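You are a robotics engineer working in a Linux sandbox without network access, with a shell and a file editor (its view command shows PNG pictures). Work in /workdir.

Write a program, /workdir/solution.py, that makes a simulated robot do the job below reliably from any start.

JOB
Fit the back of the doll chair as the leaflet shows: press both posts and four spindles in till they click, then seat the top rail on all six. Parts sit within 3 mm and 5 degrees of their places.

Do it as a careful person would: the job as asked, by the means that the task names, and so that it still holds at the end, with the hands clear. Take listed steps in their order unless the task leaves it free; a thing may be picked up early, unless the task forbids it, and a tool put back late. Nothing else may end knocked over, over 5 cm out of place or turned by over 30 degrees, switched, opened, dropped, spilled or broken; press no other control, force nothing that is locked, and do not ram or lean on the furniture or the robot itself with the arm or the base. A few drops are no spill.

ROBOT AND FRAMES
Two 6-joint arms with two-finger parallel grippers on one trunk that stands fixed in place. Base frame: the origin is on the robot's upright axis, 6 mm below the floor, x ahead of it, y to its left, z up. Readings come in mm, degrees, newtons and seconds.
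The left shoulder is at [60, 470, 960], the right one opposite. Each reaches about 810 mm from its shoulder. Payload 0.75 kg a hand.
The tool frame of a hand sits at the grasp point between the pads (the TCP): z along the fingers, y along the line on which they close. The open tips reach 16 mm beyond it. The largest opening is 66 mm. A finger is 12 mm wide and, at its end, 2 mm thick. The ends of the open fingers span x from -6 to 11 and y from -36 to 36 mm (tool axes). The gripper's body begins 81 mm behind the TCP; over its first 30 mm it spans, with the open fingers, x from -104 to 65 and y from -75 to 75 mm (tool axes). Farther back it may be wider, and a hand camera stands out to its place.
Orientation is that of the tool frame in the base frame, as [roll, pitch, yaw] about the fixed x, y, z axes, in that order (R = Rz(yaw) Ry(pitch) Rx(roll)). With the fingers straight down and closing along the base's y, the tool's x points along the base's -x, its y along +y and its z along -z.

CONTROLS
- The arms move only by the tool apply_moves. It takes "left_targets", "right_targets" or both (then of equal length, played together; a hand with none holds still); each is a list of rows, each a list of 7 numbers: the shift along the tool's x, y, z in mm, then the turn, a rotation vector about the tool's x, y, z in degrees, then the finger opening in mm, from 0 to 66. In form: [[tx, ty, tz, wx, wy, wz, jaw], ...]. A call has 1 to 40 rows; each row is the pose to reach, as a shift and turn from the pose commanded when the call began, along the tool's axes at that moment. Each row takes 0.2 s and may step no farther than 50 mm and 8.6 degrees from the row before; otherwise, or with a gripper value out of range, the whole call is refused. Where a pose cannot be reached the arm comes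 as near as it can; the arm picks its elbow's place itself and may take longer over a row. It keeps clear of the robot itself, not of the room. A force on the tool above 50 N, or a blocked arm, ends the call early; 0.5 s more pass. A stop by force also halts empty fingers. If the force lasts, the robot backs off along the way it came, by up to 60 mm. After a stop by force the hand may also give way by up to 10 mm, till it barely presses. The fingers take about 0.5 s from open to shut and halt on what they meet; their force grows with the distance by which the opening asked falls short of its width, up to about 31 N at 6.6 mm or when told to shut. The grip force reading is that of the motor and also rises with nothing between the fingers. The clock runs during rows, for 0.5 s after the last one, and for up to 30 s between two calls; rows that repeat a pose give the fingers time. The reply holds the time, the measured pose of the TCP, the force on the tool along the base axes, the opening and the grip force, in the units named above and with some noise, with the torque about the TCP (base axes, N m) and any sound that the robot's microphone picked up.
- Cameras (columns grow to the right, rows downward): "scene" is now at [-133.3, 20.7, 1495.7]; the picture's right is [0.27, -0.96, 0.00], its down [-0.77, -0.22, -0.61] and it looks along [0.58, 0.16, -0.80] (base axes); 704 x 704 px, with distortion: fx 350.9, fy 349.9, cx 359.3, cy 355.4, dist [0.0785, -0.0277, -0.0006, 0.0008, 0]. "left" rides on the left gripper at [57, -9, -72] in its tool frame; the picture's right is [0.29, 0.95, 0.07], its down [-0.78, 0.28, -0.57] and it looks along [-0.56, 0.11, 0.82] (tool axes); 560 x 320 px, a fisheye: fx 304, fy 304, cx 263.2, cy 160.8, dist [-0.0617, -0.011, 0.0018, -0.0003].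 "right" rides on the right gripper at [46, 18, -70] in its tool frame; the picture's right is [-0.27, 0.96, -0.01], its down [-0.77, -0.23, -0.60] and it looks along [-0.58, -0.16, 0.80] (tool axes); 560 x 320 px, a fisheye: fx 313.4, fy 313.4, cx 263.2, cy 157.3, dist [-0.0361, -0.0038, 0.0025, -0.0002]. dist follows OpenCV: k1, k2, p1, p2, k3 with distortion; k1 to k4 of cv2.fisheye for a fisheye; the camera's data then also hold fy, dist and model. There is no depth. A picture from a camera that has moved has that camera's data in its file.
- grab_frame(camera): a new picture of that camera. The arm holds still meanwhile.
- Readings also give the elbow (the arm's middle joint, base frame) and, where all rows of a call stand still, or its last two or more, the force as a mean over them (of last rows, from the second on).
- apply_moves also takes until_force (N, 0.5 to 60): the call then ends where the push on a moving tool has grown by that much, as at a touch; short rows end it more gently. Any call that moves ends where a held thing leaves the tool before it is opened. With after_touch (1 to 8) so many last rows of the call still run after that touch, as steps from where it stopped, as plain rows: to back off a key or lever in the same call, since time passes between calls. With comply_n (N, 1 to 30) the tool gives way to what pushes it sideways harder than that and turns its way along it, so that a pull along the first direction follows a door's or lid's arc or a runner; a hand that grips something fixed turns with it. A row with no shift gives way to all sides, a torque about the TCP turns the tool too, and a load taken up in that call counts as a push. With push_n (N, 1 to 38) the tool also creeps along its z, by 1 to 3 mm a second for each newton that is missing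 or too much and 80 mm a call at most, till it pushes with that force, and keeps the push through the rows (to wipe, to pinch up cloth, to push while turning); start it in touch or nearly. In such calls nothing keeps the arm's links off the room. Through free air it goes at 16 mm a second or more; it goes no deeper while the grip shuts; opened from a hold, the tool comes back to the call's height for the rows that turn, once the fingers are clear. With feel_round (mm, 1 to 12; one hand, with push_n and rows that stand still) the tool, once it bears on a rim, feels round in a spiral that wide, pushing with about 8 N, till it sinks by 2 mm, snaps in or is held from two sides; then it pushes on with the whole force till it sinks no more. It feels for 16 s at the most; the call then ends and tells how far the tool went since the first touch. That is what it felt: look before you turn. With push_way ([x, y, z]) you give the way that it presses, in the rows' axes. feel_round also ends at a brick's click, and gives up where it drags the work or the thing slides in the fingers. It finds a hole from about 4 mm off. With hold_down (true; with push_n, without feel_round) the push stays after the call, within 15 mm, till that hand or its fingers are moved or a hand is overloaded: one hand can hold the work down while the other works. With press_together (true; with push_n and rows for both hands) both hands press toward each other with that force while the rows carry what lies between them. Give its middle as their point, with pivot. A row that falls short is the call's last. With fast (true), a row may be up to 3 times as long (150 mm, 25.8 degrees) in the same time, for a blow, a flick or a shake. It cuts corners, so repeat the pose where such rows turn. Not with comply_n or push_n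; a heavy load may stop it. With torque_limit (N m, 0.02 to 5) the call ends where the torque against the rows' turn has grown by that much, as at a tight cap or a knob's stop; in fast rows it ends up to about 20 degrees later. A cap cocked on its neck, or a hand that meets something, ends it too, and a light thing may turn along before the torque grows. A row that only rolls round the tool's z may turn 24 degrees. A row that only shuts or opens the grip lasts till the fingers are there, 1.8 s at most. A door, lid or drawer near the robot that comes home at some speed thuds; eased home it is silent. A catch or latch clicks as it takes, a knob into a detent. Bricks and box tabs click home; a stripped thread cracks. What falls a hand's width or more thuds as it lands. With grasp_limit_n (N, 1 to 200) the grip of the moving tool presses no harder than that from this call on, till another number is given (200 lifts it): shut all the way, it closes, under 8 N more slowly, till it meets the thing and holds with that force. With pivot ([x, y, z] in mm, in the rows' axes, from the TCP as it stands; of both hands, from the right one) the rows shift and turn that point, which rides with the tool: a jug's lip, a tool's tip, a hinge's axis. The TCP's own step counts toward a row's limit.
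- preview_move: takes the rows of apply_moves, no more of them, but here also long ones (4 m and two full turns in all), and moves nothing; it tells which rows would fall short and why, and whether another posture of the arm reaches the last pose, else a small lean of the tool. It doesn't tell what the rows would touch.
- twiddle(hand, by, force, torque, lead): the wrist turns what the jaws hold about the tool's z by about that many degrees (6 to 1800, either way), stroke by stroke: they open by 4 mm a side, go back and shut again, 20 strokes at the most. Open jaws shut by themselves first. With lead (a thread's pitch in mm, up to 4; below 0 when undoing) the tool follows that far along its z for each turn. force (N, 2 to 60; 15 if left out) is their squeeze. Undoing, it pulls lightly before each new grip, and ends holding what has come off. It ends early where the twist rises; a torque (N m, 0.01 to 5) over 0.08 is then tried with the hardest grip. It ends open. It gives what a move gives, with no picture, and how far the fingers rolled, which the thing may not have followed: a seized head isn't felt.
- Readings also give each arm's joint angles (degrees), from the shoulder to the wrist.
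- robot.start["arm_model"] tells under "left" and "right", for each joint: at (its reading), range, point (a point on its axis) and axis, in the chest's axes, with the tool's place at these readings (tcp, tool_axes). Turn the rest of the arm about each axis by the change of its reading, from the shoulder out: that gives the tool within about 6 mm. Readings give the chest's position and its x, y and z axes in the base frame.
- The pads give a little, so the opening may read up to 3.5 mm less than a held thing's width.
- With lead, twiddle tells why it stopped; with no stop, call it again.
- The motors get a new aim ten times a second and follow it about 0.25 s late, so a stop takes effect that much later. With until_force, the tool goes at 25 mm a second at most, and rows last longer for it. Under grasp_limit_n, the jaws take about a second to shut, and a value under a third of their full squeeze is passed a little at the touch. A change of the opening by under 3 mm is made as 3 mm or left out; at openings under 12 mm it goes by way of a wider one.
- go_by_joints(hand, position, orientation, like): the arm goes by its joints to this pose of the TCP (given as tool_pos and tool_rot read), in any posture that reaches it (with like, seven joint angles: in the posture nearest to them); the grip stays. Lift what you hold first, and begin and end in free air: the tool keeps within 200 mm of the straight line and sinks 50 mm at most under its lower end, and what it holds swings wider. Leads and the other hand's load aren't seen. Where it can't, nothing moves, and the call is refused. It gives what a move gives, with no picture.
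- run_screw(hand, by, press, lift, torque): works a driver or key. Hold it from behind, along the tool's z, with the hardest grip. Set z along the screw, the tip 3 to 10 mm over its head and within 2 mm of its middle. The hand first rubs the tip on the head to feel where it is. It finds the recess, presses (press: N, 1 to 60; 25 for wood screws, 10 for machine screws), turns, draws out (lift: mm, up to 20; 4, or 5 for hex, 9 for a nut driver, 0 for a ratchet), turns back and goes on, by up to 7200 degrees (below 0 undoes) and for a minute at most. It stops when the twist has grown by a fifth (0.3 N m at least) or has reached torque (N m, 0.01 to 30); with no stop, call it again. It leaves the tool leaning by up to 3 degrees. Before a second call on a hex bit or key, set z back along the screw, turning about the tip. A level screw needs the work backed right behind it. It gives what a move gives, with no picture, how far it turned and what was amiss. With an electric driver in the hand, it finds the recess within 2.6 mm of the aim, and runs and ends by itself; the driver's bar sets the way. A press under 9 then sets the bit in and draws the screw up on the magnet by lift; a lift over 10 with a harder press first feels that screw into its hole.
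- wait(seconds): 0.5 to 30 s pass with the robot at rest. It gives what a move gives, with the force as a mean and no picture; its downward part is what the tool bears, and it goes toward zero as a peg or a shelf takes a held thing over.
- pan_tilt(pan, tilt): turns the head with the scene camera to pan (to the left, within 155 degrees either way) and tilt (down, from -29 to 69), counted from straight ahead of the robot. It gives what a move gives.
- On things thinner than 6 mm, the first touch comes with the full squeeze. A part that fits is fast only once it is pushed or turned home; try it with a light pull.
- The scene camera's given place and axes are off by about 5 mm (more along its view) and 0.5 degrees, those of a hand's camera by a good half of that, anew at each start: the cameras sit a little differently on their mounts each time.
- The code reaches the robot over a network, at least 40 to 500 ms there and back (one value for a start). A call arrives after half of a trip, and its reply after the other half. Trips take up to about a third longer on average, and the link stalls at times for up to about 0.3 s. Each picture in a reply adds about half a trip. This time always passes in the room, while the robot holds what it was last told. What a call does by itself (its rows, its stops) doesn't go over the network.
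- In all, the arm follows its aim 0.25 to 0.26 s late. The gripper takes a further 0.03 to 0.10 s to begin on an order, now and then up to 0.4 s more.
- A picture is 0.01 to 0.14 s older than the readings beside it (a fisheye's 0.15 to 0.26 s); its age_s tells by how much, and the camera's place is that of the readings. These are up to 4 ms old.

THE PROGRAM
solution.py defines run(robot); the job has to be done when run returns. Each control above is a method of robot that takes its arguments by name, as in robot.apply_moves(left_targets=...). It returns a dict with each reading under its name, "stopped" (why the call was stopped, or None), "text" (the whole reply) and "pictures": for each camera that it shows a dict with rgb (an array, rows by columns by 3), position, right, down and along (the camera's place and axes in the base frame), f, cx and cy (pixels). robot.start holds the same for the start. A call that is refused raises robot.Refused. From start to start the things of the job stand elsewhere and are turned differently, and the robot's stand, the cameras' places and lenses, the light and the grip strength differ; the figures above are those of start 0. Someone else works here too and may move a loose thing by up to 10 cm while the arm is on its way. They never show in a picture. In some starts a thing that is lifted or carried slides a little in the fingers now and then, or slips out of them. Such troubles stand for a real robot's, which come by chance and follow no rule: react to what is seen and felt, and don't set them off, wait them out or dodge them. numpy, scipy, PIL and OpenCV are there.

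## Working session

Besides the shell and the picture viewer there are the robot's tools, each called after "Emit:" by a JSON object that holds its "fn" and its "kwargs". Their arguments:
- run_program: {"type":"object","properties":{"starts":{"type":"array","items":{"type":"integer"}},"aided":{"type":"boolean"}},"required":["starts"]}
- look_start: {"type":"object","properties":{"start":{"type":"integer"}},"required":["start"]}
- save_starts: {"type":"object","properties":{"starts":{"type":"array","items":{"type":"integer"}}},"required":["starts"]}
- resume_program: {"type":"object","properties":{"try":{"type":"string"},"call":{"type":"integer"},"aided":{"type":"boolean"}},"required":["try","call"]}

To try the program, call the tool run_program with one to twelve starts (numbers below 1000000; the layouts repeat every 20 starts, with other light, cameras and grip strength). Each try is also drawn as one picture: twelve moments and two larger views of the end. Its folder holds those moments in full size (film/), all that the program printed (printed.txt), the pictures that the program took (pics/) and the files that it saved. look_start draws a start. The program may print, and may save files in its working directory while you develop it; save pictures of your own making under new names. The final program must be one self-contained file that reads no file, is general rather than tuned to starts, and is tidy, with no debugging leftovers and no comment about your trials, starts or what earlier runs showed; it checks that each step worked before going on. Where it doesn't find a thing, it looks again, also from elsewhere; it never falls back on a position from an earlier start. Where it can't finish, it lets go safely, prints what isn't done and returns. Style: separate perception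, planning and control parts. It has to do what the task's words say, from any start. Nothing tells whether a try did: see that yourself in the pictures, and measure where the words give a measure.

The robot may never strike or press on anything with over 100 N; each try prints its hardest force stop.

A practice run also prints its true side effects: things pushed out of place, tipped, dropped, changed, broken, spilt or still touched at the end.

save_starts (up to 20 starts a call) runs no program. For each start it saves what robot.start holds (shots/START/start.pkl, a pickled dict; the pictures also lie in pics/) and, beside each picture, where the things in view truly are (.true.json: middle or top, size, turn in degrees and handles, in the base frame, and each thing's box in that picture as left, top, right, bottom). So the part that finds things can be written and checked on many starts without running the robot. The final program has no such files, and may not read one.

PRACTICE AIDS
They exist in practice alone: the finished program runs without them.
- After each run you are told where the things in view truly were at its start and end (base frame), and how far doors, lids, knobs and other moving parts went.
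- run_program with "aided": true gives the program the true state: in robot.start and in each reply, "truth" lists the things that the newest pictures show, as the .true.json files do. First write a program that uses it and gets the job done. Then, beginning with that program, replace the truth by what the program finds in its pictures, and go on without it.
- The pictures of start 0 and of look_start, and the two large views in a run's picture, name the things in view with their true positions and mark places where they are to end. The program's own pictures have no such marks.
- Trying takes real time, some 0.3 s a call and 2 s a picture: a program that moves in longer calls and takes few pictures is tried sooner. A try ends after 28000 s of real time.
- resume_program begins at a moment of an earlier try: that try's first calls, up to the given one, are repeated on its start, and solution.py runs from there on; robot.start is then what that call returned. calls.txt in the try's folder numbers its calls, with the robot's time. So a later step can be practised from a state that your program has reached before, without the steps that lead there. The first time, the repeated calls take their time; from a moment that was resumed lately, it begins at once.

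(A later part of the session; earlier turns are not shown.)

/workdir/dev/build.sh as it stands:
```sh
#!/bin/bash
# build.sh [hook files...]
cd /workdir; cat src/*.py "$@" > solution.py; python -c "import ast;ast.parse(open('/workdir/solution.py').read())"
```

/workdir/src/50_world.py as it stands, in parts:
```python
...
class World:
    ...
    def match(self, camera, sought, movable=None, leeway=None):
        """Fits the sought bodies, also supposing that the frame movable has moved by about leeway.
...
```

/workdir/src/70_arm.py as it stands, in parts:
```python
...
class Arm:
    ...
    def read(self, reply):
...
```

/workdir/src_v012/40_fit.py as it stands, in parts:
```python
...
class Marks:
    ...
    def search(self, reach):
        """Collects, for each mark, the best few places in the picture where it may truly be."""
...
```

```bash
cd /workdir && cat src/80*
```

```text
# ======================================================================================
# Control, part 2: moving and looking
# ======================================================================================


class Worker:
    """The robot's two arms and three cameras, tied to what is known of the world."""

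    HOMES = {"left": shift(330, 340, 1110) @ attitude(-35, 65), "right": shift(330, -340, 1110) @ attitude(35, 65)}
    HEAD_TURNS = ((10, 45), (35, 45), (-25, 45), (5, 62))
    NOOKS = ((-10, 210), (-10, -200), (-140, 0), (110, 0), (-200, 230), (-200, -230), (0, 400), (0, -400))

    def __init__(self, robot):
        self.robot, self.clicked = robot, False
        self.arms = {side: Arm(side, robot.start, self.call) for side in SIDES}
        self.world = World(self.arms, robot.start["pictures"])

    def call(self, control, **arguments):
        """Calls one of the robot's controls and takes in its readings and sounds."""
        try:
            reply = getattr(self.robot, control)(**arguments)
        except self.robot.Refused as refusal:
            raise Trouble(f"{control} was refused: {refusal}") from refusal
        self.clicked |= bool(re.search(r"^heard.*(snap|click)", reply["text"], re.MULTILINE))
        if "left_tool_pos" in reply:
            for side, arm in self.arms.items():
                arm.read(reply)
                self.world.move_arm(side, arm.q)
        return reply

    def travel(self, side, postures):
        """Goes through free air to the first of the postures to which there is a way. Tells whether there was one."""
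        arm, room = self.arms[side], Room(self.world, side)
        for q in postures:
            route = q is not None and room.route(arm.q, q)
            if route:
                arm.glide(route, 3.8)
                self.check_hold(side, 1.0)
                return True
        return False

    def travel_to(self, side, tool):
        if not self.travel(side, [Room(self.world, side).joints(tool)]):
            raise Trouble(f"there is no free way for the {side} arm")

    def go_home(self, side):
        arm = self.arms[side]
        if np.abs(arm.q - arm.kinematics.joints(self.HOMES[side])).max() > 12:
            self.travel_to(side, self.HOMES[side])

    def make_way(self):
        """Sends both arms home, the one with more room round it first."""
        for side in sorted(SIDES, key=lambda side: -self.world.pose(side)[2, 3]):
            self.go_home(side)

    def slide(self, side, tool, pace=1.2, touching=False):
        """Moves the tool in a straight line."""
        postures = Room(self.world, side).line(self.world.pose(side), tool)
        if not postures:
            raise Trouble(f"the {side} arm is at the end of its reach")
        self.arms[side].glide(postures, pace, touching)
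        self.check_hold(side, 2.0 if touching else 0.3)

    def back_off(self, side):
        self.slide(side, self.world.pose(side) @ shift(z=-55), 1.5)

    def check_hold(self, side, shaking):
        """Makes sure that a held part is still between the fingers, and allows for its having slid there."""
        held = self.world.held_by(side)
        if held and self.arms[side].gap < 4:
            raise Trouble(f"{held.name} has left the fingers")
        if held:
            self.world.loosen(held.name, shaking * np.array([0.4, 0.1, 0.4, 0.3, 1.0, 0.3]))

    def settle(self, side, tool, points, tolerance, tries=8):
        """Corrects the arm till the points, given in the tool's frame, are level within tolerance."""
        q = Room(self.world, side).joints(tool)
        for attempt in range(tries):
            miss = carry(tool, points) - carry(self.world.pose(side), points)
            if q is None or (np.linalg.norm(miss[:, :2], axis=1).max() < tolerance * (1 + attempt / tries)
                             and np.abs(miss[:, 2]).max() < 1.6):
                break
            self.arms[side].follow([q])

    def photograph(self, camera):
        self.world.take_picture(camera, self.call("grab_frame", camera=camera)["pictures"][camera])

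    def overview(self):
        """Takes a picture from the head. Gives a copy of the world to try it on, so that it isn't counted twice."""
        self.photograph("scene")
        return copy.copy(self.world)

    def look(self, side, part=None):
        """Takes a picture from a hand and fits the kit, then the part. Gives the last fit."""
        self.photograph(side)
        fit = self.world.match_kit(side, part)
        if fit is False and self.overview().match_kit("scene", part) is False:
            raise Trouble("the chair is not where it was")
        return self.world.match_part(side, part) if part else fit

    def take_lookout(self, side, postures):
        """Brings a free hand, wide open, to one of the first postures that give a new view."""
        arm = self.arms[side]
        if arm.gap < 60:
            arm.grip(66)
        return self.travel(side, [q for q in postures if np.abs(q - arm.q).max() > 10][:4])

    def watch(self, side, part, keep_free=()):
        """Looks at a part's mates from where the free hand sees them best."""
        if self.arms[side].gap < 60:
            self.arms[side].grip(66)
        if self.take_lookout(side, plan_watch(self.world, side, part, keep_free)):
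            return self.look(side, part)
        return None

    def peer_at(self, target, side=None):
        """Brings a hand's camera over a point, the nearer hand's if none is named. Gives the hand, or None."""
        side = side or min(SIDES, key=lambda side: np.linalg.norm(target - self.arms[side].kinematics.shoulder))
        self.go_home(OTHER[side])
        return side if self.take_lookout(side, plan_peering(self.world, side, target)) else None

    def head_views(self):
        """Searches in pictures from the head, turned this way and that."""
        for turn in (None, *self.HEAD_TURNS):
            if turn:
                self.call("pan_tilt", pan=turn[0], tilt=turn[1])
                self.world.loosen("scene camera", (1, 1, 1, 0.1, 0.1, 0.1))
            self.photograph("scene")
            yield Search(self.world, "scene")

    def locate_kit(self, known_height):
        if not any(search.find_kit(known_height) for search in self.head_views()):
            raise Trouble("the chair is not to be seen")

    def locate(self, part):
        """Looks for a part from the head, and with a hand where the head saw it; failing that, in all nooks."""
        world = self.world

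        def hints():
            if part in world.parts:
                yield carry(world.pose(part.name), part.middle), 40
            self.make_way()
            for search in itertools.islice(self.head_views(), 2):
                if search.find_part(part, world.pose("board")[:3, 3], 600):
                    yield carry(world.pose(part.name), part.middle), 40
                    break
            for nook in self.NOOKS:
                yield carry(world.pose("board"), (*nook, BOARD_Z)), 220

        for target, radius in hints():
            side = self.peer_at(target)
            world.lose(part)
            if side and self.inspect(side, part, target, radius):
                return
        raise Trouble(f"{part.name} is not to be seen")

    def inspect(self, side, part, near, radius):
        """Searches a hand's view for a part and measures it again from elsewhere. Tells whether it is there."""
        self.look(side)
        if not Search(self.world, side).find_part(part, near, radius):
            return False
        side = self.peer_at(carry(self.world.pose(part.name), part.middle))
        part.measured = not side or self.look(side, part) is not False
        if not part.measured:
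            self.world.lose(part)
        return part.measured


# ======================================================================================
# Control, part 3: the job
# ======================================================================================


class Job(Worker):
    """Fits the posts, the spindles and the rail, one step at a time, each planned from how things are by then."""

    PATIENCE = 6
    PROUD = 1.3  # how high a stick stands in its hole before it clicks

    def __init__(self, robot):
        super().__init__(robot)
        for side in SIDES:
            self.world.match(side, {side + " fingers"})
        self.parts = set_out_kit(self.world)
        self.surveyed, self.step = False, None

    def survey(self):
        """Finds the kit from the head, then measures it, and each arm against it, with the hands' cameras."""
        world = self.world
        for side, arm in self.arms.items():
            arm.jump(arm.kinematics.joints(self.HOMES[side]))
        self.locate_kit(known_height=False)
        self.spot_loose_parts()
        for side in reversed(SIDES):
            for _ in range(3):
                if self.peer_at(world.pose("chair")[:3, 3], side):
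                    self.photograph(side)
                    world.match(side, {side + " fingers"})
                    if world.match_kit(side):
                        break
            else:
                raise Trouble(f"the {side} hand doesn't see the chair")
        self.surveyed = True

    def spot_loose_parts(self):
        """Checks in the head's latest picture that loose parts lie where they did, and searches it for the rest."""
        world = self.world
        for part in self.parts:
            if part in world.parts and not part.place and part not in map(world.held_by, SIDES):
                if copy.copy(world).match("scene", {part.name}) is False:
                    world.lose(part)
            if part not in world.parts:
                Search(world, "scene").find_part(part, world.pose("board")[:3, 3], 450)

    def review(self):
        """Makes sure from the head that nothing has been moved."""
        if not self.overview().match_kit("scene"):
            self.make_way()
            if not self.overview().match_kit("scene"):
                self.locate_kit(known_height=True)
        self.spot_loose_parts()

    def approach(self, step):
        """Brings the open fingers round a part, looking twice on the way."""
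        world, side, part = self.world, step.side, step.part

        def poses():
            return taking(tool_for(world.pose(part.name), step.grasp))

        def check():
            if self.look(side, part) is False:
                world.lose(part)
                raise Trouble(f"{part.name} is not where it was")

        self.go_home(OTHER[side])
        self.arms[side].grip(opening(part, step.grasp))
        self.travel_to(side, poses()[1])
        check()
        self.slide(side, poses()[0] @ shift(z=-8), 1.8)
        check()
        self.slide(side, poses()[0])
        self.settle(side, poses()[0], [PINCH], 1.0, 4)

    def pick_up(self, side, part):
        world, arm = self.world, self.arms[side]
        arm.grip(0)
        world.put_in_hand(part, side, PINCH)
        self.check_hold(side, 0.0)
        self.slide(side, shift(z=LIFT) @ world.pose(side), 0.8, touching=True)
        world.loosen("board", (0.3, 0.3, 0, 0, 0, 0.08, 0))
        self.look(side, part)

    def holding(self, side, seat, height, offset=(0, 0)):
        """The tool's pose that holds its part this high over the seat."""
        world = self.world
        return rigid(world.pose("chair") @ shift(*offset, height) @ seat
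                     @ world.relative(side, world.held_by(side).name))

    def misses(self, part, seat):
        """How far the part's mates are from their places, in the chair's frame."""
        return carry(self.world.relative(part.name, "chair"), part.mates) - carry(seat, part.mates)

    def measure(self, side, place, seat):
        """Looks at the held part with its own hand, then with the other till its mates are well known."""
        world, part = self.world, self.world.held_by(side)
        self.look(side, part)
        for _ in range(4):
            self.watch(OTHER[side], part, placing(self.holding(side, seat, 0), place)[::2])
            if world.doubt(world.slopes(part.name, "chair", part.mates)) < (0.5 if place.final else 1.0):
                break

    def bring(self, side, place, seat):
        """Carries the held part to just over its seat."""
        self.go_home(OTHER[side])
        self.travel_to(side, placing(self.holding(side, seat, 0), place)[1])
        self.look(side, self.world.held_by(side))
        self.slide(side, self.holding(side, seat, TENON + 8))

    def enter(self, side, place, seat):
        """Lowers the held part into its seat; if it lands on a rim, lifts it and aims again."""
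        world, part = self.world, self.world.held_by(side)
        for offset in ((0, 0), (0, 0), (0, 0), (1, 0), (-1, 0), (0, 1), (0, -1)):
            self.measure(side, place, seat)
            self.slide(side, self.holding(side, seat, TENON + 3, offset), 0.5)
            for _ in range(3):
                points = carry(world.relative(part.name, side), part.mates)
                self.settle(side, self.holding(side, seat, TENON + 3, offset), points, 0.5)
                self.look(OTHER[side], part)
                if np.linalg.norm(self.misses(part, seat)[:, :2] - offset, axis=1).max() < 0.9:
                    break
            self.slide(side, self.holding(side, seat, 2.0, offset), 0.3, touching=True)
            self.look(OTHER[side], part)
            heights = self.misses(part, seat)[:, 2]
            if self.clicked or heights.max() < 7:
                return
            self.slide(side, shift(z=TENON + 5 - heights.min()) @ world.pose(side), 0.5, touching=True)
        raise Trouble(f"{part.name} doesn't go in")

    def press(self, side, tool, most):
        """Presses down harder and harder, keeping the tool over its place, till a click or a force of most."""
        world, arm, room = self.world, self.arms[side], Room(self.world, side)
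        for push in range(4, int(1.5 * most), 3):
            if self.clicked or world.pose(side)[2, 3] < tool[2, 3] - 4:
                break
            q = room.joints(shift(z=world.pose(side)[2, 3] - 1.5 - tool[2, 3]) @ tool)
            arm.lean(np.zeros(6) if q is None or arm.force[2] > 30 else q - arm.q, push)
            if arm.force[2] > most:
                break
        arm.relax()
        world.loosen("board", (0.3, 0.3, 0, 0, 0, 0.08, 0))
        world.loosen("chair", (0.3, 0.3, 0, 0, 0, 0.15))

    def press_on_shoulder(self, side, stick):
        """Takes a stick by its upper tenon, where the fingers can't slide down, and presses it home."""
        world, arm = self.world, self.arms[side]
        gap, start = arm.jaw, world.pose(side)
        for height in (2.5, 4.5, 6.5):
            tool = on_shoulder(start, world.pose(stick.name), height)
            self.slide(side, tool, 0.6)
            self.settle(side, tool, [FINGER_CORNER], 0.8, 5)
            arm.grip(0)
            on_tenon = 3 < arm.gap < 2 * stick.shape.tenon_radius + 2
            if on_tenon:
                self.press(side, shift(z=-height - 2) @ tool, 41)
            arm.grip(gap)
            if on_tenon:
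                return

    def let_go(self, side, place, seat):
        arm, part = self.arms[side], self.world.held_by(side)
        proud = self.PROUD if place in HOLES and not self.clicked else 0.0
        self.world.put_in_place(part, place, shift(z=proud) @ seat)
        arm.grip(arm.gap + (4.5 if place in HOLES else 14))

    def deliver(self, side, places):
        """Puts the held part into the best of these places, or aside if the grasp suits none of them."""
        world, part = self.world, self.world.held_by(side)
        plan = (plan_seating(world, side, places)
                or plan_seating(world, side, world.free_places(part.shape, STANDS + RESTS)))
        if plan is None:
            raise Trouble(f"{part.name} sits too askew in the hand")
        place, seat = plan
        self.bring(side, place, seat)
        self.enter(side, place, seat)
        self.press(side, self.holding(side, seat, 0), 18 if place is CREST else 11 if place.final else 6)
        self.let_go(side, place, seat)

    def secure(self, side, part):
        """Makes a stick click if it hasn't yet, takes the hand away and checks how the part sits."""
        if part.place in HOLES and not self.clicked:
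            self.press_on_shoulder(side, part)
        self.note_click()
        self.back_off(side)
        if part.place is CREST:
            part.fitted = self.rail_is_seated(part)
        if part.place.final and not part.fitted:
            raise Trouble(f"{part.name} hasn't gone home")

    def note_click(self):
        """A click shows that the stick at hand is home."""
        if self.clicked and self.step.place in HOLES:
            self.world.put_in_place(self.step.part, self.step.place, self.step.place.pose)
            self.step.part.fitted = True
        self.clicked = False

    def rail_is_seated(self, rail):
        """Measures with both hands how high the rail's ends are over the posts' shoulders."""
        world = self.world
        world.loosen(rail.name, (0.5, 0.5, 3, 2, 1, 0.3))
        seen = [self.watch(side, rail) for side in SIDES]
        heights = carry(world.relative(rail.name, "chair"), rail.mates)[:, 2] - STICK
        rail.measured = any(seen)
        return rail.measured and np.abs(heights).max() < 2.2

    def advance(self, parts):
        """Does the next step for these parts of one shape."""
        if not self.surveyed:
            self.survey()
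        self.review()
        if not any(map(self.world.held_by, SIDES)):
            for part in parts:
                if not part.measured:
                    self.locate(part)
            step = plan_step(self.world, parts)
            if step is None:
                raise Trouble(f"no hand can get at {parts[0].name} and bring it to its place")
            self.step = step
            self.approach(step)
            if step.part.place not in HOLES:
                self.pick_up(step.side, step.part)
        self.clicked = False
        if self.world.held_by(self.step.side):
            self.deliver(self.step.side, [self.step.place])
        self.secure(self.step.side, self.step.part)

    def recover(self):
        """Gets the hands into free air after a trouble. A part that has left its hand counts as lost."""
        world = self.world
        self.note_click()
        for side, arm in self.arms.items():
            arm.relax()
            held = world.held_by(side)
            if held and arm.gap < 4:
                world.lose(held)
            if not world.held_by(side) and arm.jaw == 0:
                arm.grip(arm.gap + 4.5)
            if Room(world, side).clearance(arm.q) < 15:
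                if world.held_by(side):
                    self.slide(side, shift(z=LIFT) @ world.pose(side), 0.8, touching=True)
                else:
                    self.back_off(side)

    def persist(self, action, *arguments):
        """Carries out an action, and after a trouble recovers and starts it anew. Tells whether it got through."""
        for attempt in range(self.PATIENCE):
            try:
                if attempt:
                    self.recover()
                action(*arguments)
                return True
            except Trouble as trouble:
                print(f"Trouble: {trouble}.")
        return False

    def clear_away(self):
        """Puts aside what is still in a hand, and takes the arms away from the chair."""
        for side in SIDES:
            if self.world.held_by(side):
                self.deliver(side, [])
                self.back_off(side)
        self.make_way()

    def work(self):
        while parts := [part for part in self.parts if not part.fitted]:
            if not self.persist(self.advance, [part for part in parts if part.shape is parts[0].shape]):
                self.persist(self.recover)
                break
        self.persist(self.clear_away)
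        left = ", ".join(part.name for part in self.parts if not part.fitted)
        print(f"Not fitted: {left}." if left else "All six sticks have clicked home and the top rail is seated.")


def run(robot):
    Job(robot).work()
```

```bash
cd /workdir && dev/build.sh dev/hook.py && cat dev/summ.py dev/show.sh dev/ed.py dev/tile.py
```

```text
import sys,re,glob,os
for d in sorted(glob.glob(f'/workdir/runs/{sys.argv[1]}*'),key=lambda d:int(d.split('start')[-1])):
    T=open(d+'/trace.txt').read();out=[]
    segs=T.split('> fit_part ')
    for s in segs[1:]:
        m=re.match(r'Step\((\w+) (\w+),(\w+),(\w)\w+,z(\d+) y(-?\d+) d(-?\d+) c([\d.]+)',s)
        pr=s.split('> press ')[1:];F=''
        for p in pr:
            ls=re.findall(r'F \[[^\]]*, ([-\d.]+)\] gap \S+ z ([\d.]+)(.*)',re.split('> |= ',p)[0]);F+=f" F{max(float(l[0]) for l in ls):.0f}/{float(ls[0][1])-min(float(l[1]) for l in ls):.1f}"
        out.append(f"{m[4].upper()}{m[2][0]}>{m[3][0]} z{m[5]}d{m[7]} w{s.count('> watch')} e{len(re.findall(r'] 0.3 ',s))+s.count('> lower')}{F}"+''.join('*' if 'snap' in h else f'({h})' for h in re.findall(r'heard: ([^\']*)',s))+(f" X{s.count(' False ')}" if ' False ' in s else '')+('!'*s.count('!!')))
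    print(d.split('start')[-1],f"X{segs[0].count(' False ')}",'|'.join(out))
#!/bin/bash
grep -v " kit fit" /workdir/runs/$1/trace.txt | grep -v "> slide\|> travel\|> go_home\|= fit\|> settle" | sed 's/^ *//' | cut -c1-${2:-190}
import glob
def _p(p): return glob.glob(f'/workdir/src/{p}*')[0] if p[0].isdigit() else '/workdir/'+p
def sub(p,a,b):
    p=_p(p);s=open(p).read();assert s.count(a)==1,(p,a,s.count(a));open(p,'w').write(s.replace(a,b))
def between(p,a,b,new):
    p=_p(p);s=open(p).read();i=s.index(a);k=s.index(b,i) if b else len(s);open(p,'w').write(s[:i]+new+s[k:])
import sys,cv2,numpy as np,os
def tile(ims,cols,labels=None):
    h=max(i.shape[0] for i in ims);w=max(i.shape[1] for i in ims)
    out=np.zeros((h*((len(ims)+cols-1)//cols),w*cols,3),np.uint8)
    for k,i in enumerate(ims):
        y,x=k//cols*h,k%cols*w;out[y:y+i.shape[0],x:x+i.shape[1]]=i
        if labels:cv2.putText(out,str(labels[k]),(x+4,y+16),0,0.55,(0,0,255),2)
    return out
if __name__=='__main__':
    cols=int(sys.argv[1]);f=float(sys.argv[2])
    ims=[cv2.resize(cv2.imread(p),None,fx=f,fy=f,interpolation=cv2.INTER_CUBIC) for p in sys.argv[3:]]
    cv2.imwrite('/workdir/v/a.png',tile(ims,cols,[os.path.basename(p)[:-4] for p in sys.argv[3:]]))
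```

Emit:
{"fn": "run_program", "kwargs": {"starts": [1005,12013]}}

```text
start 1005: the program ran to its end; ended at 686 s after 369 calls; force stops 0; side effects: none; picture: runs/013_start1005/film.png
truly, at the start (base frame, mm): top rail middle [484.0, 136.0, 781.0], turned 24.0 degrees; back post middle [400.0, 216.0, 824.0], turned 14.0 degrees; back post middle [385.0, 143.0, 824.0], turned -126.0 degrees; spindle middle [317.0, -186.0, 824.0], turned 158.0 degrees; spindle middle [302.0, -259.0, 824.0], turned -170.0 degrees; spindle middle [408.0, -205.0, 824.0], turned -55.0 degrees; spindle middle [393.0, -278.0, 824.0], turned 5.0 degrees; doll chair middle [431.0, -48.0, 814.0], turned -102.0 degrees; chair work board middle [413.0, -44.0, 761.0], turned -102.0 degrees
truly, at the end (base frame, mm): top rail middle [485.0, -59.0, 977.0], turned -102.0 degrees; back post middle [497.0, 3.0, 913.0], turned -47.0 degrees; back post middle [472.0, -121.0, 913.0], turned 162.0 degrees; spindle middle [477.0, -94.0, 913.0], turned -177.0 degrees; spindle middle [487.0, -47.0, 913.0], turned 140.0 degrees; spindle middle [482.0, -70.0, 913.0], turned -124.0 degrees; spindle middle [492.0, -23.0, 913.0], turned -34.0 degrees; chair leaflet middle [611.0, -368.0, 871.0], turned -100.0 degrees; doll chair middle [431.0, -48.0, 815.0], turned -102.0 degrees
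All six sticks have clicked home and the top rail is seated.
END calls 369 t 686.1 cpu 90

start 12013: the program ran to its end; ended at 618 s after 286 calls; force stops 0; side effects: none; picture: runs/013_start12013/film.png
truly, at the start (base frame, mm): top rail middle [509.0, 245.0, 778.0], turned -144.0 degrees; back post middle [391.0, 272.0, 822.0], turned 150.0 degrees; back post middle [397.0, 197.0, 822.0], turned -99.0 degrees; spindle middle [427.0, -138.0, 822.0], turned 104.0 degrees; spindle middle [433.0, -212.0, 822.0], turned 143.0 degrees; spindle middle [520.0, -130.0, 822.0], turned 29.0 degrees; spindle middle [526.0, -204.0, 822.0], turned 111.0 degrees; doll chair middle [497.0, 28.0, 812.0], turned -85.0 degrees; folded teal t-shirt middle [617.0, -684.0, 770.0]; chair work board middle [478.0, 26.0, 758.0], turned -85.0 degrees; folded teal t-shirt middle [613.0, -676.0, 750.0]
truly, at the end (base frame, mm): top rail middle [551.0, 32.0, 975.0], turned 95.0 degrees; back post middle [556.0, -31.0, 911.0], turned -177.0 degrees; back post middle [545.0, 96.0, 911.0], turned -134.0 degrees; spindle middle [552.0, 20.0, 911.0], turned 67.0 degrees; spindle middle [547.0, 69.0, 911.0], turned 92.0 degrees; spindle middle [554.0, -4.0, 911.0], turned -52.0 degrees; spindle middle [550.0, 44.0, 911.0], turned 67.0 degrees; doll chair middle [497.0, 28.0, 812.0], turned -85.0 degrees
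All six sticks have clicked home and the top rail is seated.
END calls 286 t 618.0 cpu 73
```

```bash
cd /workdir && cat > dev/summ.py <<'EOF'
import sys,re,glob,os
for d in sorted(glob.glob(f'/workdir/runs/{sys.argv[1]}*'),key=lambda d:int(d.split('start')[-1])):
    T=open(d+'/trace.txt').read();out=[]
    segs=T.split('> approach ')
    for s in segs[1:]:
        m=re.match(r'Step\((\w+) (\w+),(\w+),(\w)\w+,z(\d+) y(-?\d+) d(-?\d+) c([\d.]+)',s)
        pr=s.split('> press ')[1:];F=''
        for p in pr:
            ls=re.findall(r'F \[[^\]]*, ([-\d.]+)\] gap \S+ z ([\d.]+)(.*)',re.split('> |= ',p)[0])
            if ls:F+=f" F{max(float(l[0]) for l in ls):.0f}"
        e=len(re.findall(r'\] 0.3 \[#',s))
        out.append(f"{m[4].upper()}{m[1][0]}{m[2][0]}>{m[3]} w{s.count('> watch')}"+(f" e{e}" if e!=1 else '')+F+''.join('*' if 'snap' in h else f'({h})' for h in re.findall(r'heard: ([^\']*)',s))+(f" X{len(re.findall(r'#.* False ',s))}" if re.search(r'#.* False ',s) else '')+('!'*s.count('!!')))
    print(d.split('start')[-1],f"X{segs[0].count(' False ')}",'|'.join(out))
EOF
python dev/summ.py 013; dev/show.sh 013_start1005 170 | tail -n 150 | grep -v "^#[0-9]* [lr] "
```

```text
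1005 X1 Lp2>h5 w2 F13 F18*|Lp1>h0 w3 F15 F16*|Rs4>h1 w1 F14 F18*|Rs2>h2 w1 F11 F25*|Rs3>h3 w2 F11 F26*|Ls1>h4 w1 F9 F28*|Ltr>r6 w3 F8 X2|Rtr>C w3 F25
12013 X1 Lp1>h5 w2 F7*|Lp2>h0 w1 F10*|Rs2>h1 w1 F10*|Rs4>h2 w1 F8*|Rs1>h3 w3 F11*|Rs3>h4 w2 F4*|Ltr>r6 w1 F9|Ltr>C w4 F16
> review [#283 t498]
#284 scene check 7 False
> make_way [#284 t498]
= True
= True
#287 scene check 7 fit 339/376 s12.8
> spot_loose_parts [#287 t509]
#287 scene check 1 fit 61/90 s10.4
> locate top rail [#287 t509]
> peer_at [483.1, 127.4, 780.2] [#287 t509]
= True
= left
> inspect left top rail [483.1, 127.4, 780.2] 40 [#289 t516]
> find_part top rail [483.1, 127.4, 780.2] 40 [#290 t516]
= True
> peer_at [484.3, 131.3, 780.1] [#290 t516]
= True
= left
#292 left top rail fit 147/172 s2.2  miss [[-93.8, 221.8, -201.2], [11.1, 168.4, -201.4]] lean [ 0.3 -0.2] doubt 0.80 (0.2s)
= True
> approach Step(top rail,r6,left,z27 y0 d74 c10.0) [#292 t521]
= True
#295 left top rail fit 111/111 s1.1  miss [[-95.4, 217.3, -205.7], [9.6, 163.7, -203.9]] lean [-2.3  1.8] doubt 3.59 (0.2s)
#297 left kit None board [432.6 -52.3 866.5] -12.2 0.9784 chair [-0.6 -0.1 -0.1] (0.0s)
#297 left top rail fit 184/227 s0.6  miss [[-96.5, 219.7, -203.2], [8.4, 166.2, -202.3]] lean [ 0.  -0.7] doubt 3.28 (0.2s)
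> pick_up left top rail [#299 t537]
#302 left kit None board [432.6 -52.3 866.5] -12.2 0.9784 chair [-0.6 -0.1 -0.1] (0.0s)
#302 left top rail fit 119/128 s0.1  pinch z26.6 y0.2 d-0.3 dip 74.2 0.0 miss [[-97.3, 219.8, -164.2], [8.1, 165.6, -164.3]] lean [ 0.5 -0.7] doubt 1.44 (0.2s)
> deliver left r6 [#302 t541]
> bring left r6 [-48.  40.   0.] [#302 t541]
= True
#305 left top rail False  pinch z26.6 y0.2 d-0.3 dip 74.2 0.0 miss [[-38.9, -25.0, -58.9], [-168.6, 104.6, -57.6]] lean [ 0.6 -0.2] doubt 1.26 (0.2s)
> enter left r6 [-48.  40.   0.] [#306 t555]
> measure left r6 [-48.  40.   0.] [#306 t555]
#307 left top rail False  pinch z26.6 y0.2 d-0.3 dip 74.2 0.0 miss [[-36.9, 105.6, -75.2], [-166.6, -23.9, -74.8]] lean [ 0.2 -0.3] doubt 1.26 (0.2s)
> watch right top rail .. [#307 t555]
= True
#309 right top rail fit 95/144 s0.7  pinch z25.8 y0.3 d-3.6 dip 75.0 -1.0 miss [[-39.9, 105.8, -73.5], [-169.6, -22.9, -74.9]] lean [-0.6 -1.3] doubt 1.12 (0.2s)
> watch right top rail .. [#309 t561]
= True
#311 right top rail fit 52/73 s0.9  pinch z24.2 y0.1 d-1.9 dip 74.8 -0.1 miss [[-38.2, 105.4, -72.2], [-167.9, -23.9, -73.2]] lean [-0.5 -0.5] doubt 1.95 (0.2s)
> watch right top rail .. [#311 t572]
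= True
#313 right top rail fit 87/120 s4.2  pinch z24.6 y-0.3 d-4.2 dip 74.8 -0.1 miss [[-40.6, 105.1, -72.7], [-170.3, -24.2, -73.7]] lean [-0.4 -0.5] doubt 0.54 (0.1s)
#317 right top rail fit 85/120 s0.8  pinch z24.7 y-0.3 d-4.2 dip 74.8 -0.2 miss [[-36.7, 104.9, -79.8], [-166.4, -24.8, -80.0]] lean [-0.1 -0.1] doubt 0.47 (0.1s)
#319 right top rail fit 72/114 s0.6  pinch z24.8 y-0.4 d-3.9 dip 74.9 -0.3 miss [[-36.9, 105.9, -93.2], [-166.6, -23.7, -92.7]] lean [ 0.2 -0.5] doubt 0.74 (0.1s)
> press left [399.4  -4.5 897.7] 6 [#319 t588]
> let_go left r6 [-48.  40.   0.] [#322 t592]
> secure left top rail [#323 t593]
> back_off left [#323 t593]
> advance top rail [#324 t595]
> review [#324 t595]
#325 scene check 7 fit 157/181 s7.4
> spot_loose_parts [#325 t595]
> approach Step(top rail,C,right,z27 y0 d58 c1.9) [#325 t595]
= True
= True
#329 right top rail fit 75/90 s2.6  miss [[-35.7, -23.9, -93.9], [-165.4, 105.1, -94.0]] lean [-0.1 -0. ] doubt 1.04 (0.2s)
#331 right top rail fit 111/147 s3.3  miss [[-35.3, -23.8, -94.0], [-165.0, 105.1, -94.4]] lean [-0.1 -0.2] doubt 0.97 (0.2s)
> pick_up right top rail [#332 t614]
#335 right top rail fit 113/117 s0.6  pinch z25.7 y-0.2 d-0.5 dip 58.3 -0.6 miss [[-34.8, -23.8, -58.4], [-164.5, 104.9, -59.0]] lean [-0.3 -0.4] doubt 1.08 (0.2s)
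> deliver right C [#335 t618]
> bring right C [53.7  0.  93.9] [#335 t618]
= True
#337 right top rail fit 99/120 s1.9  pinch z25.6 y-0.0 d-0.6 dip 58.0 -0.2 miss [[1.8, -16.8, 36.5], [0.3, -16.8, 38.0]] lean [-0.3  0.7] doubt 1.50 (0.1s)
> enter right C [53.7  0.  93.9] [#338 t629]
> measure right C [53.7  0.  93.9] [#338 t629]
#339 right top rail fit 93/120 s0.5  pinch z25.5 y0.0 d-0.6 dip 58.0 -0.1 miss [[-0.1, -0.4, 21.7], [0.4, -0.4, 21.7]] lean [-0.5 -0. ] doubt 1.34 (0.1s)
> watch left top rail .. [#339 t629]
= True
#342 left top rail fit 126/129 s1.8  pinch z25.5 y0.0 d-0.4 dip 57.8 -0.1 miss [[0.0, 0.1, 21.6], [0.5, 0.1, 22.2]] lean [-0.5  0.2] doubt 0.46 (0.1s)
#350 left top rail fit 135/138 s0.5  pinch z25.4 y0.0 d-0.4 dip 57.7 -0.1 miss [[0.2, -0.7, 14.5], [-0.4, -0.7, 15.0]] lean [0.2 0.2] doubt 0.48 (0.1s)
#352 left top rail fit 130/142 s0.5  pinch z25.4 y0.0 d-0.3 dip 57.7 -0.2 miss [[0.5, -0.2, 1.7], [0.7, -0.2, 2.6]] lean [0.1 0.4] doubt 0.68 (0.1s)
> press right [483.3 -64.6 990.1] 18 [#352 t648]
> let_go right C [53.7  0.  93.9] [#360 t658]
> secure right top rail [#361 t659]
> back_off right [#361 t659]
> rail_is_seated top rail [#362 t661]
> watch left top rail [#362 t661]
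= True
#364 left top rail fit 96/115 s1.8  miss [[0.6, -0.2, -0.6], [0.3, -0.2, 1.1]] lean [0.3 0.8] doubt 0.53 (0.2s)
> watch right top rail [#364 t667]
= True
#367 right top rail fit 222/240 s0.6  miss [[0.5, 0.5, -0.5], [0.5, 0.5, -0.7]] lean [ 0.4 -0.1] doubt 1.08 (0.2s)
= True
> clear_away [#367 t674]
> make_way [#367 t674]
= True
= True
```

View /workdir/runs/013_start1005/film.png

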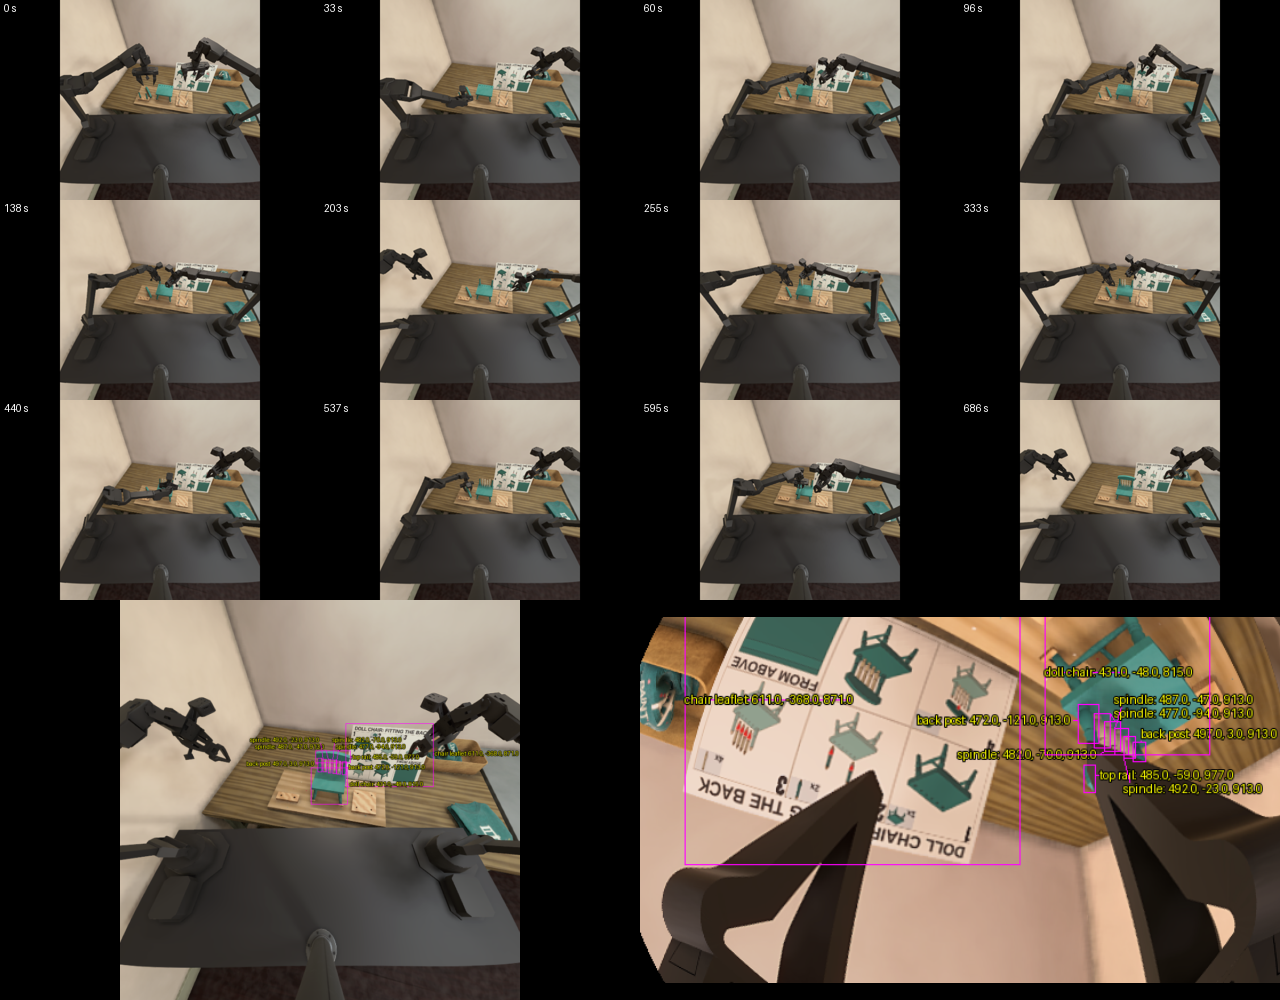

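```bash
cd /workdir && cat dev/b1.py dev/lib.py dev/res.py dev/off.py; grep -h "> approach Step(top" runs/01[123]*/trace.txt runs/012*/trace.txt | head; grep "fit_part Step(top" runs/01[012]*/trace.txt | cut -c1-140
```

```text
# offline: kit search on start pictures + planning on true layouts
from lib import *
def jigpose(t): return shift(*t[:3])@turn_z(t[3])@sized(t[4])
def pl(p): return None if p is None else 'C' if p is CREST else 'h%d'%[0,5,1,2,3,4][HOLES.index(p)] if p in HOLES else 's%d'%STANDS.index(p) if p in STANDS else 'r%d'%RESTS.index(p)
class FR:
    def __init__(s,k): s.start=pickle.load(open(f'/workdir/shots/{k}/start.pkl','rb'))
def truerail(k): return [x for x in json.load(open(f'/workdir/shots/{k%20}/pics/000_scene.true.json'))['things'] if x['name']=='top rail'][0]
def trueworld(k):
    j=Job(FR(k));w=j.world;t=truejig(k);w.link('board',None,jigpose(t),(.3,.3,.3,0,0,.1,.001));r=truerail(k);p=carry(inverse(jigpose(t)),r['centre']);j.rail=j.parts[-1]
    w.put(j.rail,'board',shift(p[0],p[1],BOARD_Z)@turn_z(r['yaw']-90-t[3]),np.zeros(6))
    for h,a in j.arms.items():a.q=a.kinematics.joints(j.HOMES[h]);w.move_arm(h,a.q)
    return j
def ss(st): return 'NONE' if st is None else f"{st.side[0].upper()}{st.part.name[-1]}>{pl(st.place)} z{st.grasp[2,3]:.0f} y{st.grasp[1,3]:.0f} d{angle_between(st.grasp[:3,2],UP)-90:.0f} c{st.cost:.0f}"
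if __name__=='__main__':
  rng=np.random.default_rng(1)
  for k in eval(sys.argv[2]):
    if sys.argv[1]=='find':
        j=Job(FR(k));w=j.world;t=time.time();ok=Search(w,'scene').find_kit(False);t1=time.time();B=w.pose('board');ok2=ok and Search(w,'scene').find_part(j.parts[-1],B[:3,3],450);r=truerail(k)
        print(k,ok,np.r_[B[:3,3],bearing(B[:3,0]),np.linalg.norm(B[:3,0])]-truejig(k),ok2 and (carry(w.relative('top rail','board'),[0,0,19])-carry(inverse(jigpose(truejig(k))),r['centre']),round(wrapped(bearing(w.pose('top rail')[:3,1])-r['yaw'],180))),round(t1-t,1),round(time.time()-t1,1),flush=True)
    elif sys.argv[1]=='lying':
        out=[]
        for i in (0,3,6):
          j=trueworld(k);w=j.world
          for p,h in zip(j.parts[:i],HOLES):w.put_in_place(p,h,h.pose);p.fitted=True
          for x,y,z in ((60,190,BOARD_Z),(-135,0,BOARD_Z),(-20,0,0)):
            p=j.parts[i];w.lose(p);w.put(p,'board',shift(x,-y if i<6 else y,z)@shift(25*(i<6 and y>0))@turn_z(rng.uniform(0,360))@LIES[p.shape][-1],np.zeros(6));out.append(ss(plan_step(w,[p])))
        print(k,' | '.join(out),flush=True)
    else:
        j=trueworld(k);w=j.world;out=[];t=time.time()
        while P:=[p for p in j.parts if not p.fitted]:
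            st=plan_step(w,[p for p in P if p.shape is P[0].shape]);out.append(ss(st))
            if st is None or len(out)>10:break
            w.put_in_place(st.part,st.place,st.place.pose);st.part.fitted=st.place.final
        print(k,' | '.join(out[5:]),round(time.time()-t),flush=True)
import glob,json,pickle,sys,time,os
sys.path.insert(0,'/workdir/dev')
for _f in sorted(glob.glob('/workdir/src/*.py')): exec(compile(open(_f).read(),_f,'exec'))
from tile import tile
np.set_printoptions(precision=2,suppress=True,linewidth=200)
def loadpic(path):
    p=json.load(open(path+'.json'));p['rgb']=cv2.imread(path+'.png')[...,::-1].copy();return p
def big(pic,f=2): return cv2.resize(np.clip(pic.rgb,0,255).astype(np.uint8)[...,::-1],None,fx=f,fy=f,interpolation=cv2.INTER_CUBIC)
def dots(im,uv,col,f=2,r=1,th=-1):
    for u in np.asarray(uv).reshape(-1,2):
        if np.abs(u).max()<5000: cv2.circle(im,(int(round(((u[0]+.5)*f-.5)*8)),int(round(((u[1]+.5)*f-.5)*8))),int(r*8),col,th,cv2.LINE_AA,3)
def truejig(s):
    t=json.load(open(f'/workdir/shots/{s%20}/pics/000_scene.true.json'))['things']
    g=lambda n:[x for x in t if x['name']==n]
    c=g('doll chair')[0];P=np.array([x['centre'][:2] for x in g('back post')+g('spindle')]+[c['centre'][:2]])
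    A=np.r_[[s.pose[0,3]+1j*s.pose[1,3] for s in STANDS],-1.6];a,b=np.polyfit(A,P[:,0]+1j*P[:,1],1)
    return np.array([b.real,b.imag,c['foot_top_z'][1],np.degrees(np.angle(a)),abs(a)])
def toolpose(d,h):
    T=shift(*d[h+'_tool_pos']);T[:3,:3]=Rotation.from_euler('xyz',d[h+'_tool_rot'],degrees=True).as_matrix();return T
def warp(pic,M,O,A,B,w,h):
    u,v=np.meshgrid(np.arange(w),np.arange(h));uv=pic.project(carry(M,np.array(O)+u[...,None]*np.array(A)+v[...,None]*np.array(B))).astype(np.float32)
    return np.clip(cv2.remap(pic.rgb,uv[...,0],uv[...,1],cv2.INTER_CUBIC),0,255).astype(np.uint8)[...,::-1].copy()
def stickview(pic,M,shape,r=8,grid=True):
    eye=inverse(M)[:3,3];a=unit(np.cross(eye,UP))
    im=warp(pic,M,-16*a+[0,0,110],a/r,-UP/r,32*r,130*r)
    e=shape.edges(eye);n=np.cross(a,UP);w=e.points-eye;X=eye-w*((eye@n)/(w@n))[:,None]
    dots(im,np.c_[(X@a+16)*r,(110-X[:,2])*r],(0,0,255),1,1)
    if grid:
        for z in range(-10,110,10):cv2.putText(im,f'-{z}',(0,(110-z)*r+4),0,.4,(255,0,0),1)
    return im

def restore(robot,run,call):
    """A Job with the world of an earlier run at its last picture up to this call."""
    L=pickle.load(open(f'/workdir/runs/{run}/log.pkl','rb'))
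    S=[e for e in L if e[1]=='world' and e[0]<=call][-1][3]
    robot.start=dict(robot.start);robot.start['pictures']=pickle.load(open('/workdir/shots/0/start.pkl','rb'))['pictures']
    if 'left_tool_pos' not in robot.start: robot.start.update([e for e in L if e[1] not in('world','grab_frame') and e[0]<=call][-1][3])
    j=Job.__new__(Job);Worker.__init__(j,robot);w=j.world;j.sticks,j.rail=set_out_kit(w)
    w.state,w.covariance,w.slots,w.links,w.postures=S['state'],S['cov'],S['slots'],S['links'],S['postures']
    w.parts=[]
    for d in S['parts']:
        p=next(p for p in j.sticks+[j.rail] if p.name==d['name']);vars(p).update(d);w.parts.append(p)
    for h,a in j.arms.items():w.move_arm(h,a.q);a.command=S.get('commands',{}).get(h)
    # commanded poses, replayed from the log
    for e in L:
        if e[0]>call or e[1] in('world','grab_frame'):continue
        for h,a in j.arms.items():
            k=e[2];T=None
            if e[1]=='go_by_joints' and k['hand']==h:a.command=np.delete(k['like'],2)
            if h+'_targets' in k:a.command=a.kinematics.joints(a.kinematics.tool(a.command)@from_twist(k[h+'_targets'][-1][:6]));a.jaw=k[h+'_targets'][-1][6]
            if h+'_targets' in k and e[3]['stopped']:a.command=np.delete(e[3][h+'_joint angles'],2)
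    H.n=call
    return j
# offline access to logged worlds
from lib import *
class FR:
    def __init__(s,k=0): s.start=pickle.load(open(f'/workdir/shots/{k}/start.pkl','rb'))
_L={}
def getlog(run):
    if run not in _L:_L[run]=pickle.load(open(f'/workdir/runs/{run}/log.pkl','rb'))
    return _L[run]
def pics(run): return [(e[0],e[2]) for e in getlog(run) if e[1]=='world']
def picdata(run,n):
    e=next(e for e in getlog(run) if e[0]==n and e[1]=='grab_frame');cam=e[2]['camera'];d=dict(e[4][cam]);d['rgb']=cv2.imread(f'/workdir/runs/{run}/p{n:03d}.png')[...,::-1].copy()
    t=e[3].get('truth') or [];return cam,d,(t['things'] if isinstance(t,dict) else t)
_fr=FR()
def at(run,n):
    S=next(e for e in getlog(run) if e[0]==n and e[1]=='world')[3]
    j=Job.__new__(Job);Worker.__init__(j,_fr);w=j.world;j.sticks,j.rail=set_out_kit(w)
    w.state,w.covariance,w.slots,w.links,w.postures=S['state'],S['cov'],dict(S['slots']),S['links'],S['postures'];w.parts=[]
    for d in S['parts']:
        p=next(p for p in j.sticks+[j.rail] if p.name==d['name']);vars(p).update(d);w.parts.append(p)
    for h,a in j.arms.items():a.q=w.postures[h];a.gap=S['gaps'][h]
    cam,d,j.truth=picdata(run,n);w.take_picture(cam,d);return j,w,cam
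def fs(f): return f"{sum(f.found.values()):.0f}/{sum(f.expected.values()):.0f} s{f.surprise:.1f} m{f.merit:.0f}" if f else str(f)
def overlay(w,cam,F=2):
    pic=w.pictures[cam];ft=w.fitter(cam);M=ft.poses_at(w.state);im=big(pic,F)
    m=Marks(pic,ft.bodies,{b.name for b in ft.bodies}-{'stand','legs','left hand','right hand',OTHER.get(cam,'')+' fingers'},M,M[None]*0,np.zeros(11))
    if m.edge_count:
        m.search(3);o,f=m.match(np.zeros((1,len(m.pixels))),1.);ok=f[0]>.3;dots(im,m.pixels[ok],(0,255,0),F);dots(im,m.pixels[~ok],(0,0,255),F)
    return im if cam=='scene' else im[::-1,::-1].copy()
    > approach Step(top rail,r6,left,z27 y0 d74 c10.0) [#292 t521]
    > approach Step(top rail,C,right,z27 y0 d58 c1.9) [#325 t595]
    > approach Step(top rail,r6,left,z27 y0 d66 c9.8) [#204 t457]
    > approach Step(top rail,C,left,z27 y0 d34 c3.0) [#240 t516]
runs/011_start11/trace.txt:  > fit_part Step(top rail,None,left,z27 y0 d66 c2.0) [#221 t466]
runs/011_start13/trace.txt:  > fit_part Step(top rail,None,right,z26 y12 d24 c9.4) [#240 t604]
runs/011_start14/trace.txt:  > fit_part Step(top rail,None,left,z27 y0 d54 c4.9) [#254 t571]
runs/011_start2/trace.txt:  > fit_part Step(top rail,None,left,z27 y0 d66 c2.0) [#228 t438]
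runs/011_start3/trace.txt:  > fit_part Step(top rail,None,left,z26 y12 d36 c8.5) [#237 t562]
runs/011_start7/trace.txt:  > fit_part Step(top rail,None,left,z27 y0 d60 c2.5) [#212 t430]
runs/011_start8/trace.txt:  > fit_part Step(top rail,None,left,z27 y0 d72 c2.3) [#202 t400]
runs/012_start10018/trace.txt:  > fit_part Step(top rail,None,left,z27 y0 d50 c3.2) [#218 t488]
runs/012_start1005/trace.txt:  > fit_part Step(top rail,None,left,z26 y-12 d74 c14.0) [#278 t501]
runs/012_start1005/trace.txt:  > fit_part Step(top rail,None,right,z27 y0 d50 c4.3) [#300 t544]
runs/012_start11019/trace.txt:  > fit_part Step(top rail,None,left,z27 y0 d58 c2.7) [#267 t501]
runs/012_start2012/trace.txt:  > fit_part Step(top rail,None,left,z23 y36 d58 c17.3) [#292 t573]
runs/012_start2012/trace.txt:  > fit_part Step(top rail,None,right,z25 y-24 d18 c9.0) [#314 t619]
runs/012_start3001/trace.txt:  > fit_part Step(top rail,None,left,z27 y0 d42 c4.8) [#276 t533]
runs/012_start4009/trace.txt:  > fit_part Step(top rail,None,left,z27 y0 d58 c2.3) [#316 t557]
runs/012_start5010/trace.txt:  > fit_part Step(top rail,None,left,z27 y0 d66 c2.3) [#233 t534]
runs/012_start6004/trace.txt:  > fit_part Step(top rail,None,left,z27 y0 d58 c2.3) [#271 t533]
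runs/012_start7015/trace.txt:  > fit_part Step(top rail,None,left,z27 y0 d42 c3.5) [#262 t569]
runs/012_start8016/trace.txt:  > fit_part Step(top rail,None,left,z27 y0 d66 c2.2) [#254 t571]
runs/012_start9017/trace.txt:  > fit_part Step(top rail,None,left,z27 y0 d50 c3.2) [#332 t670]
```

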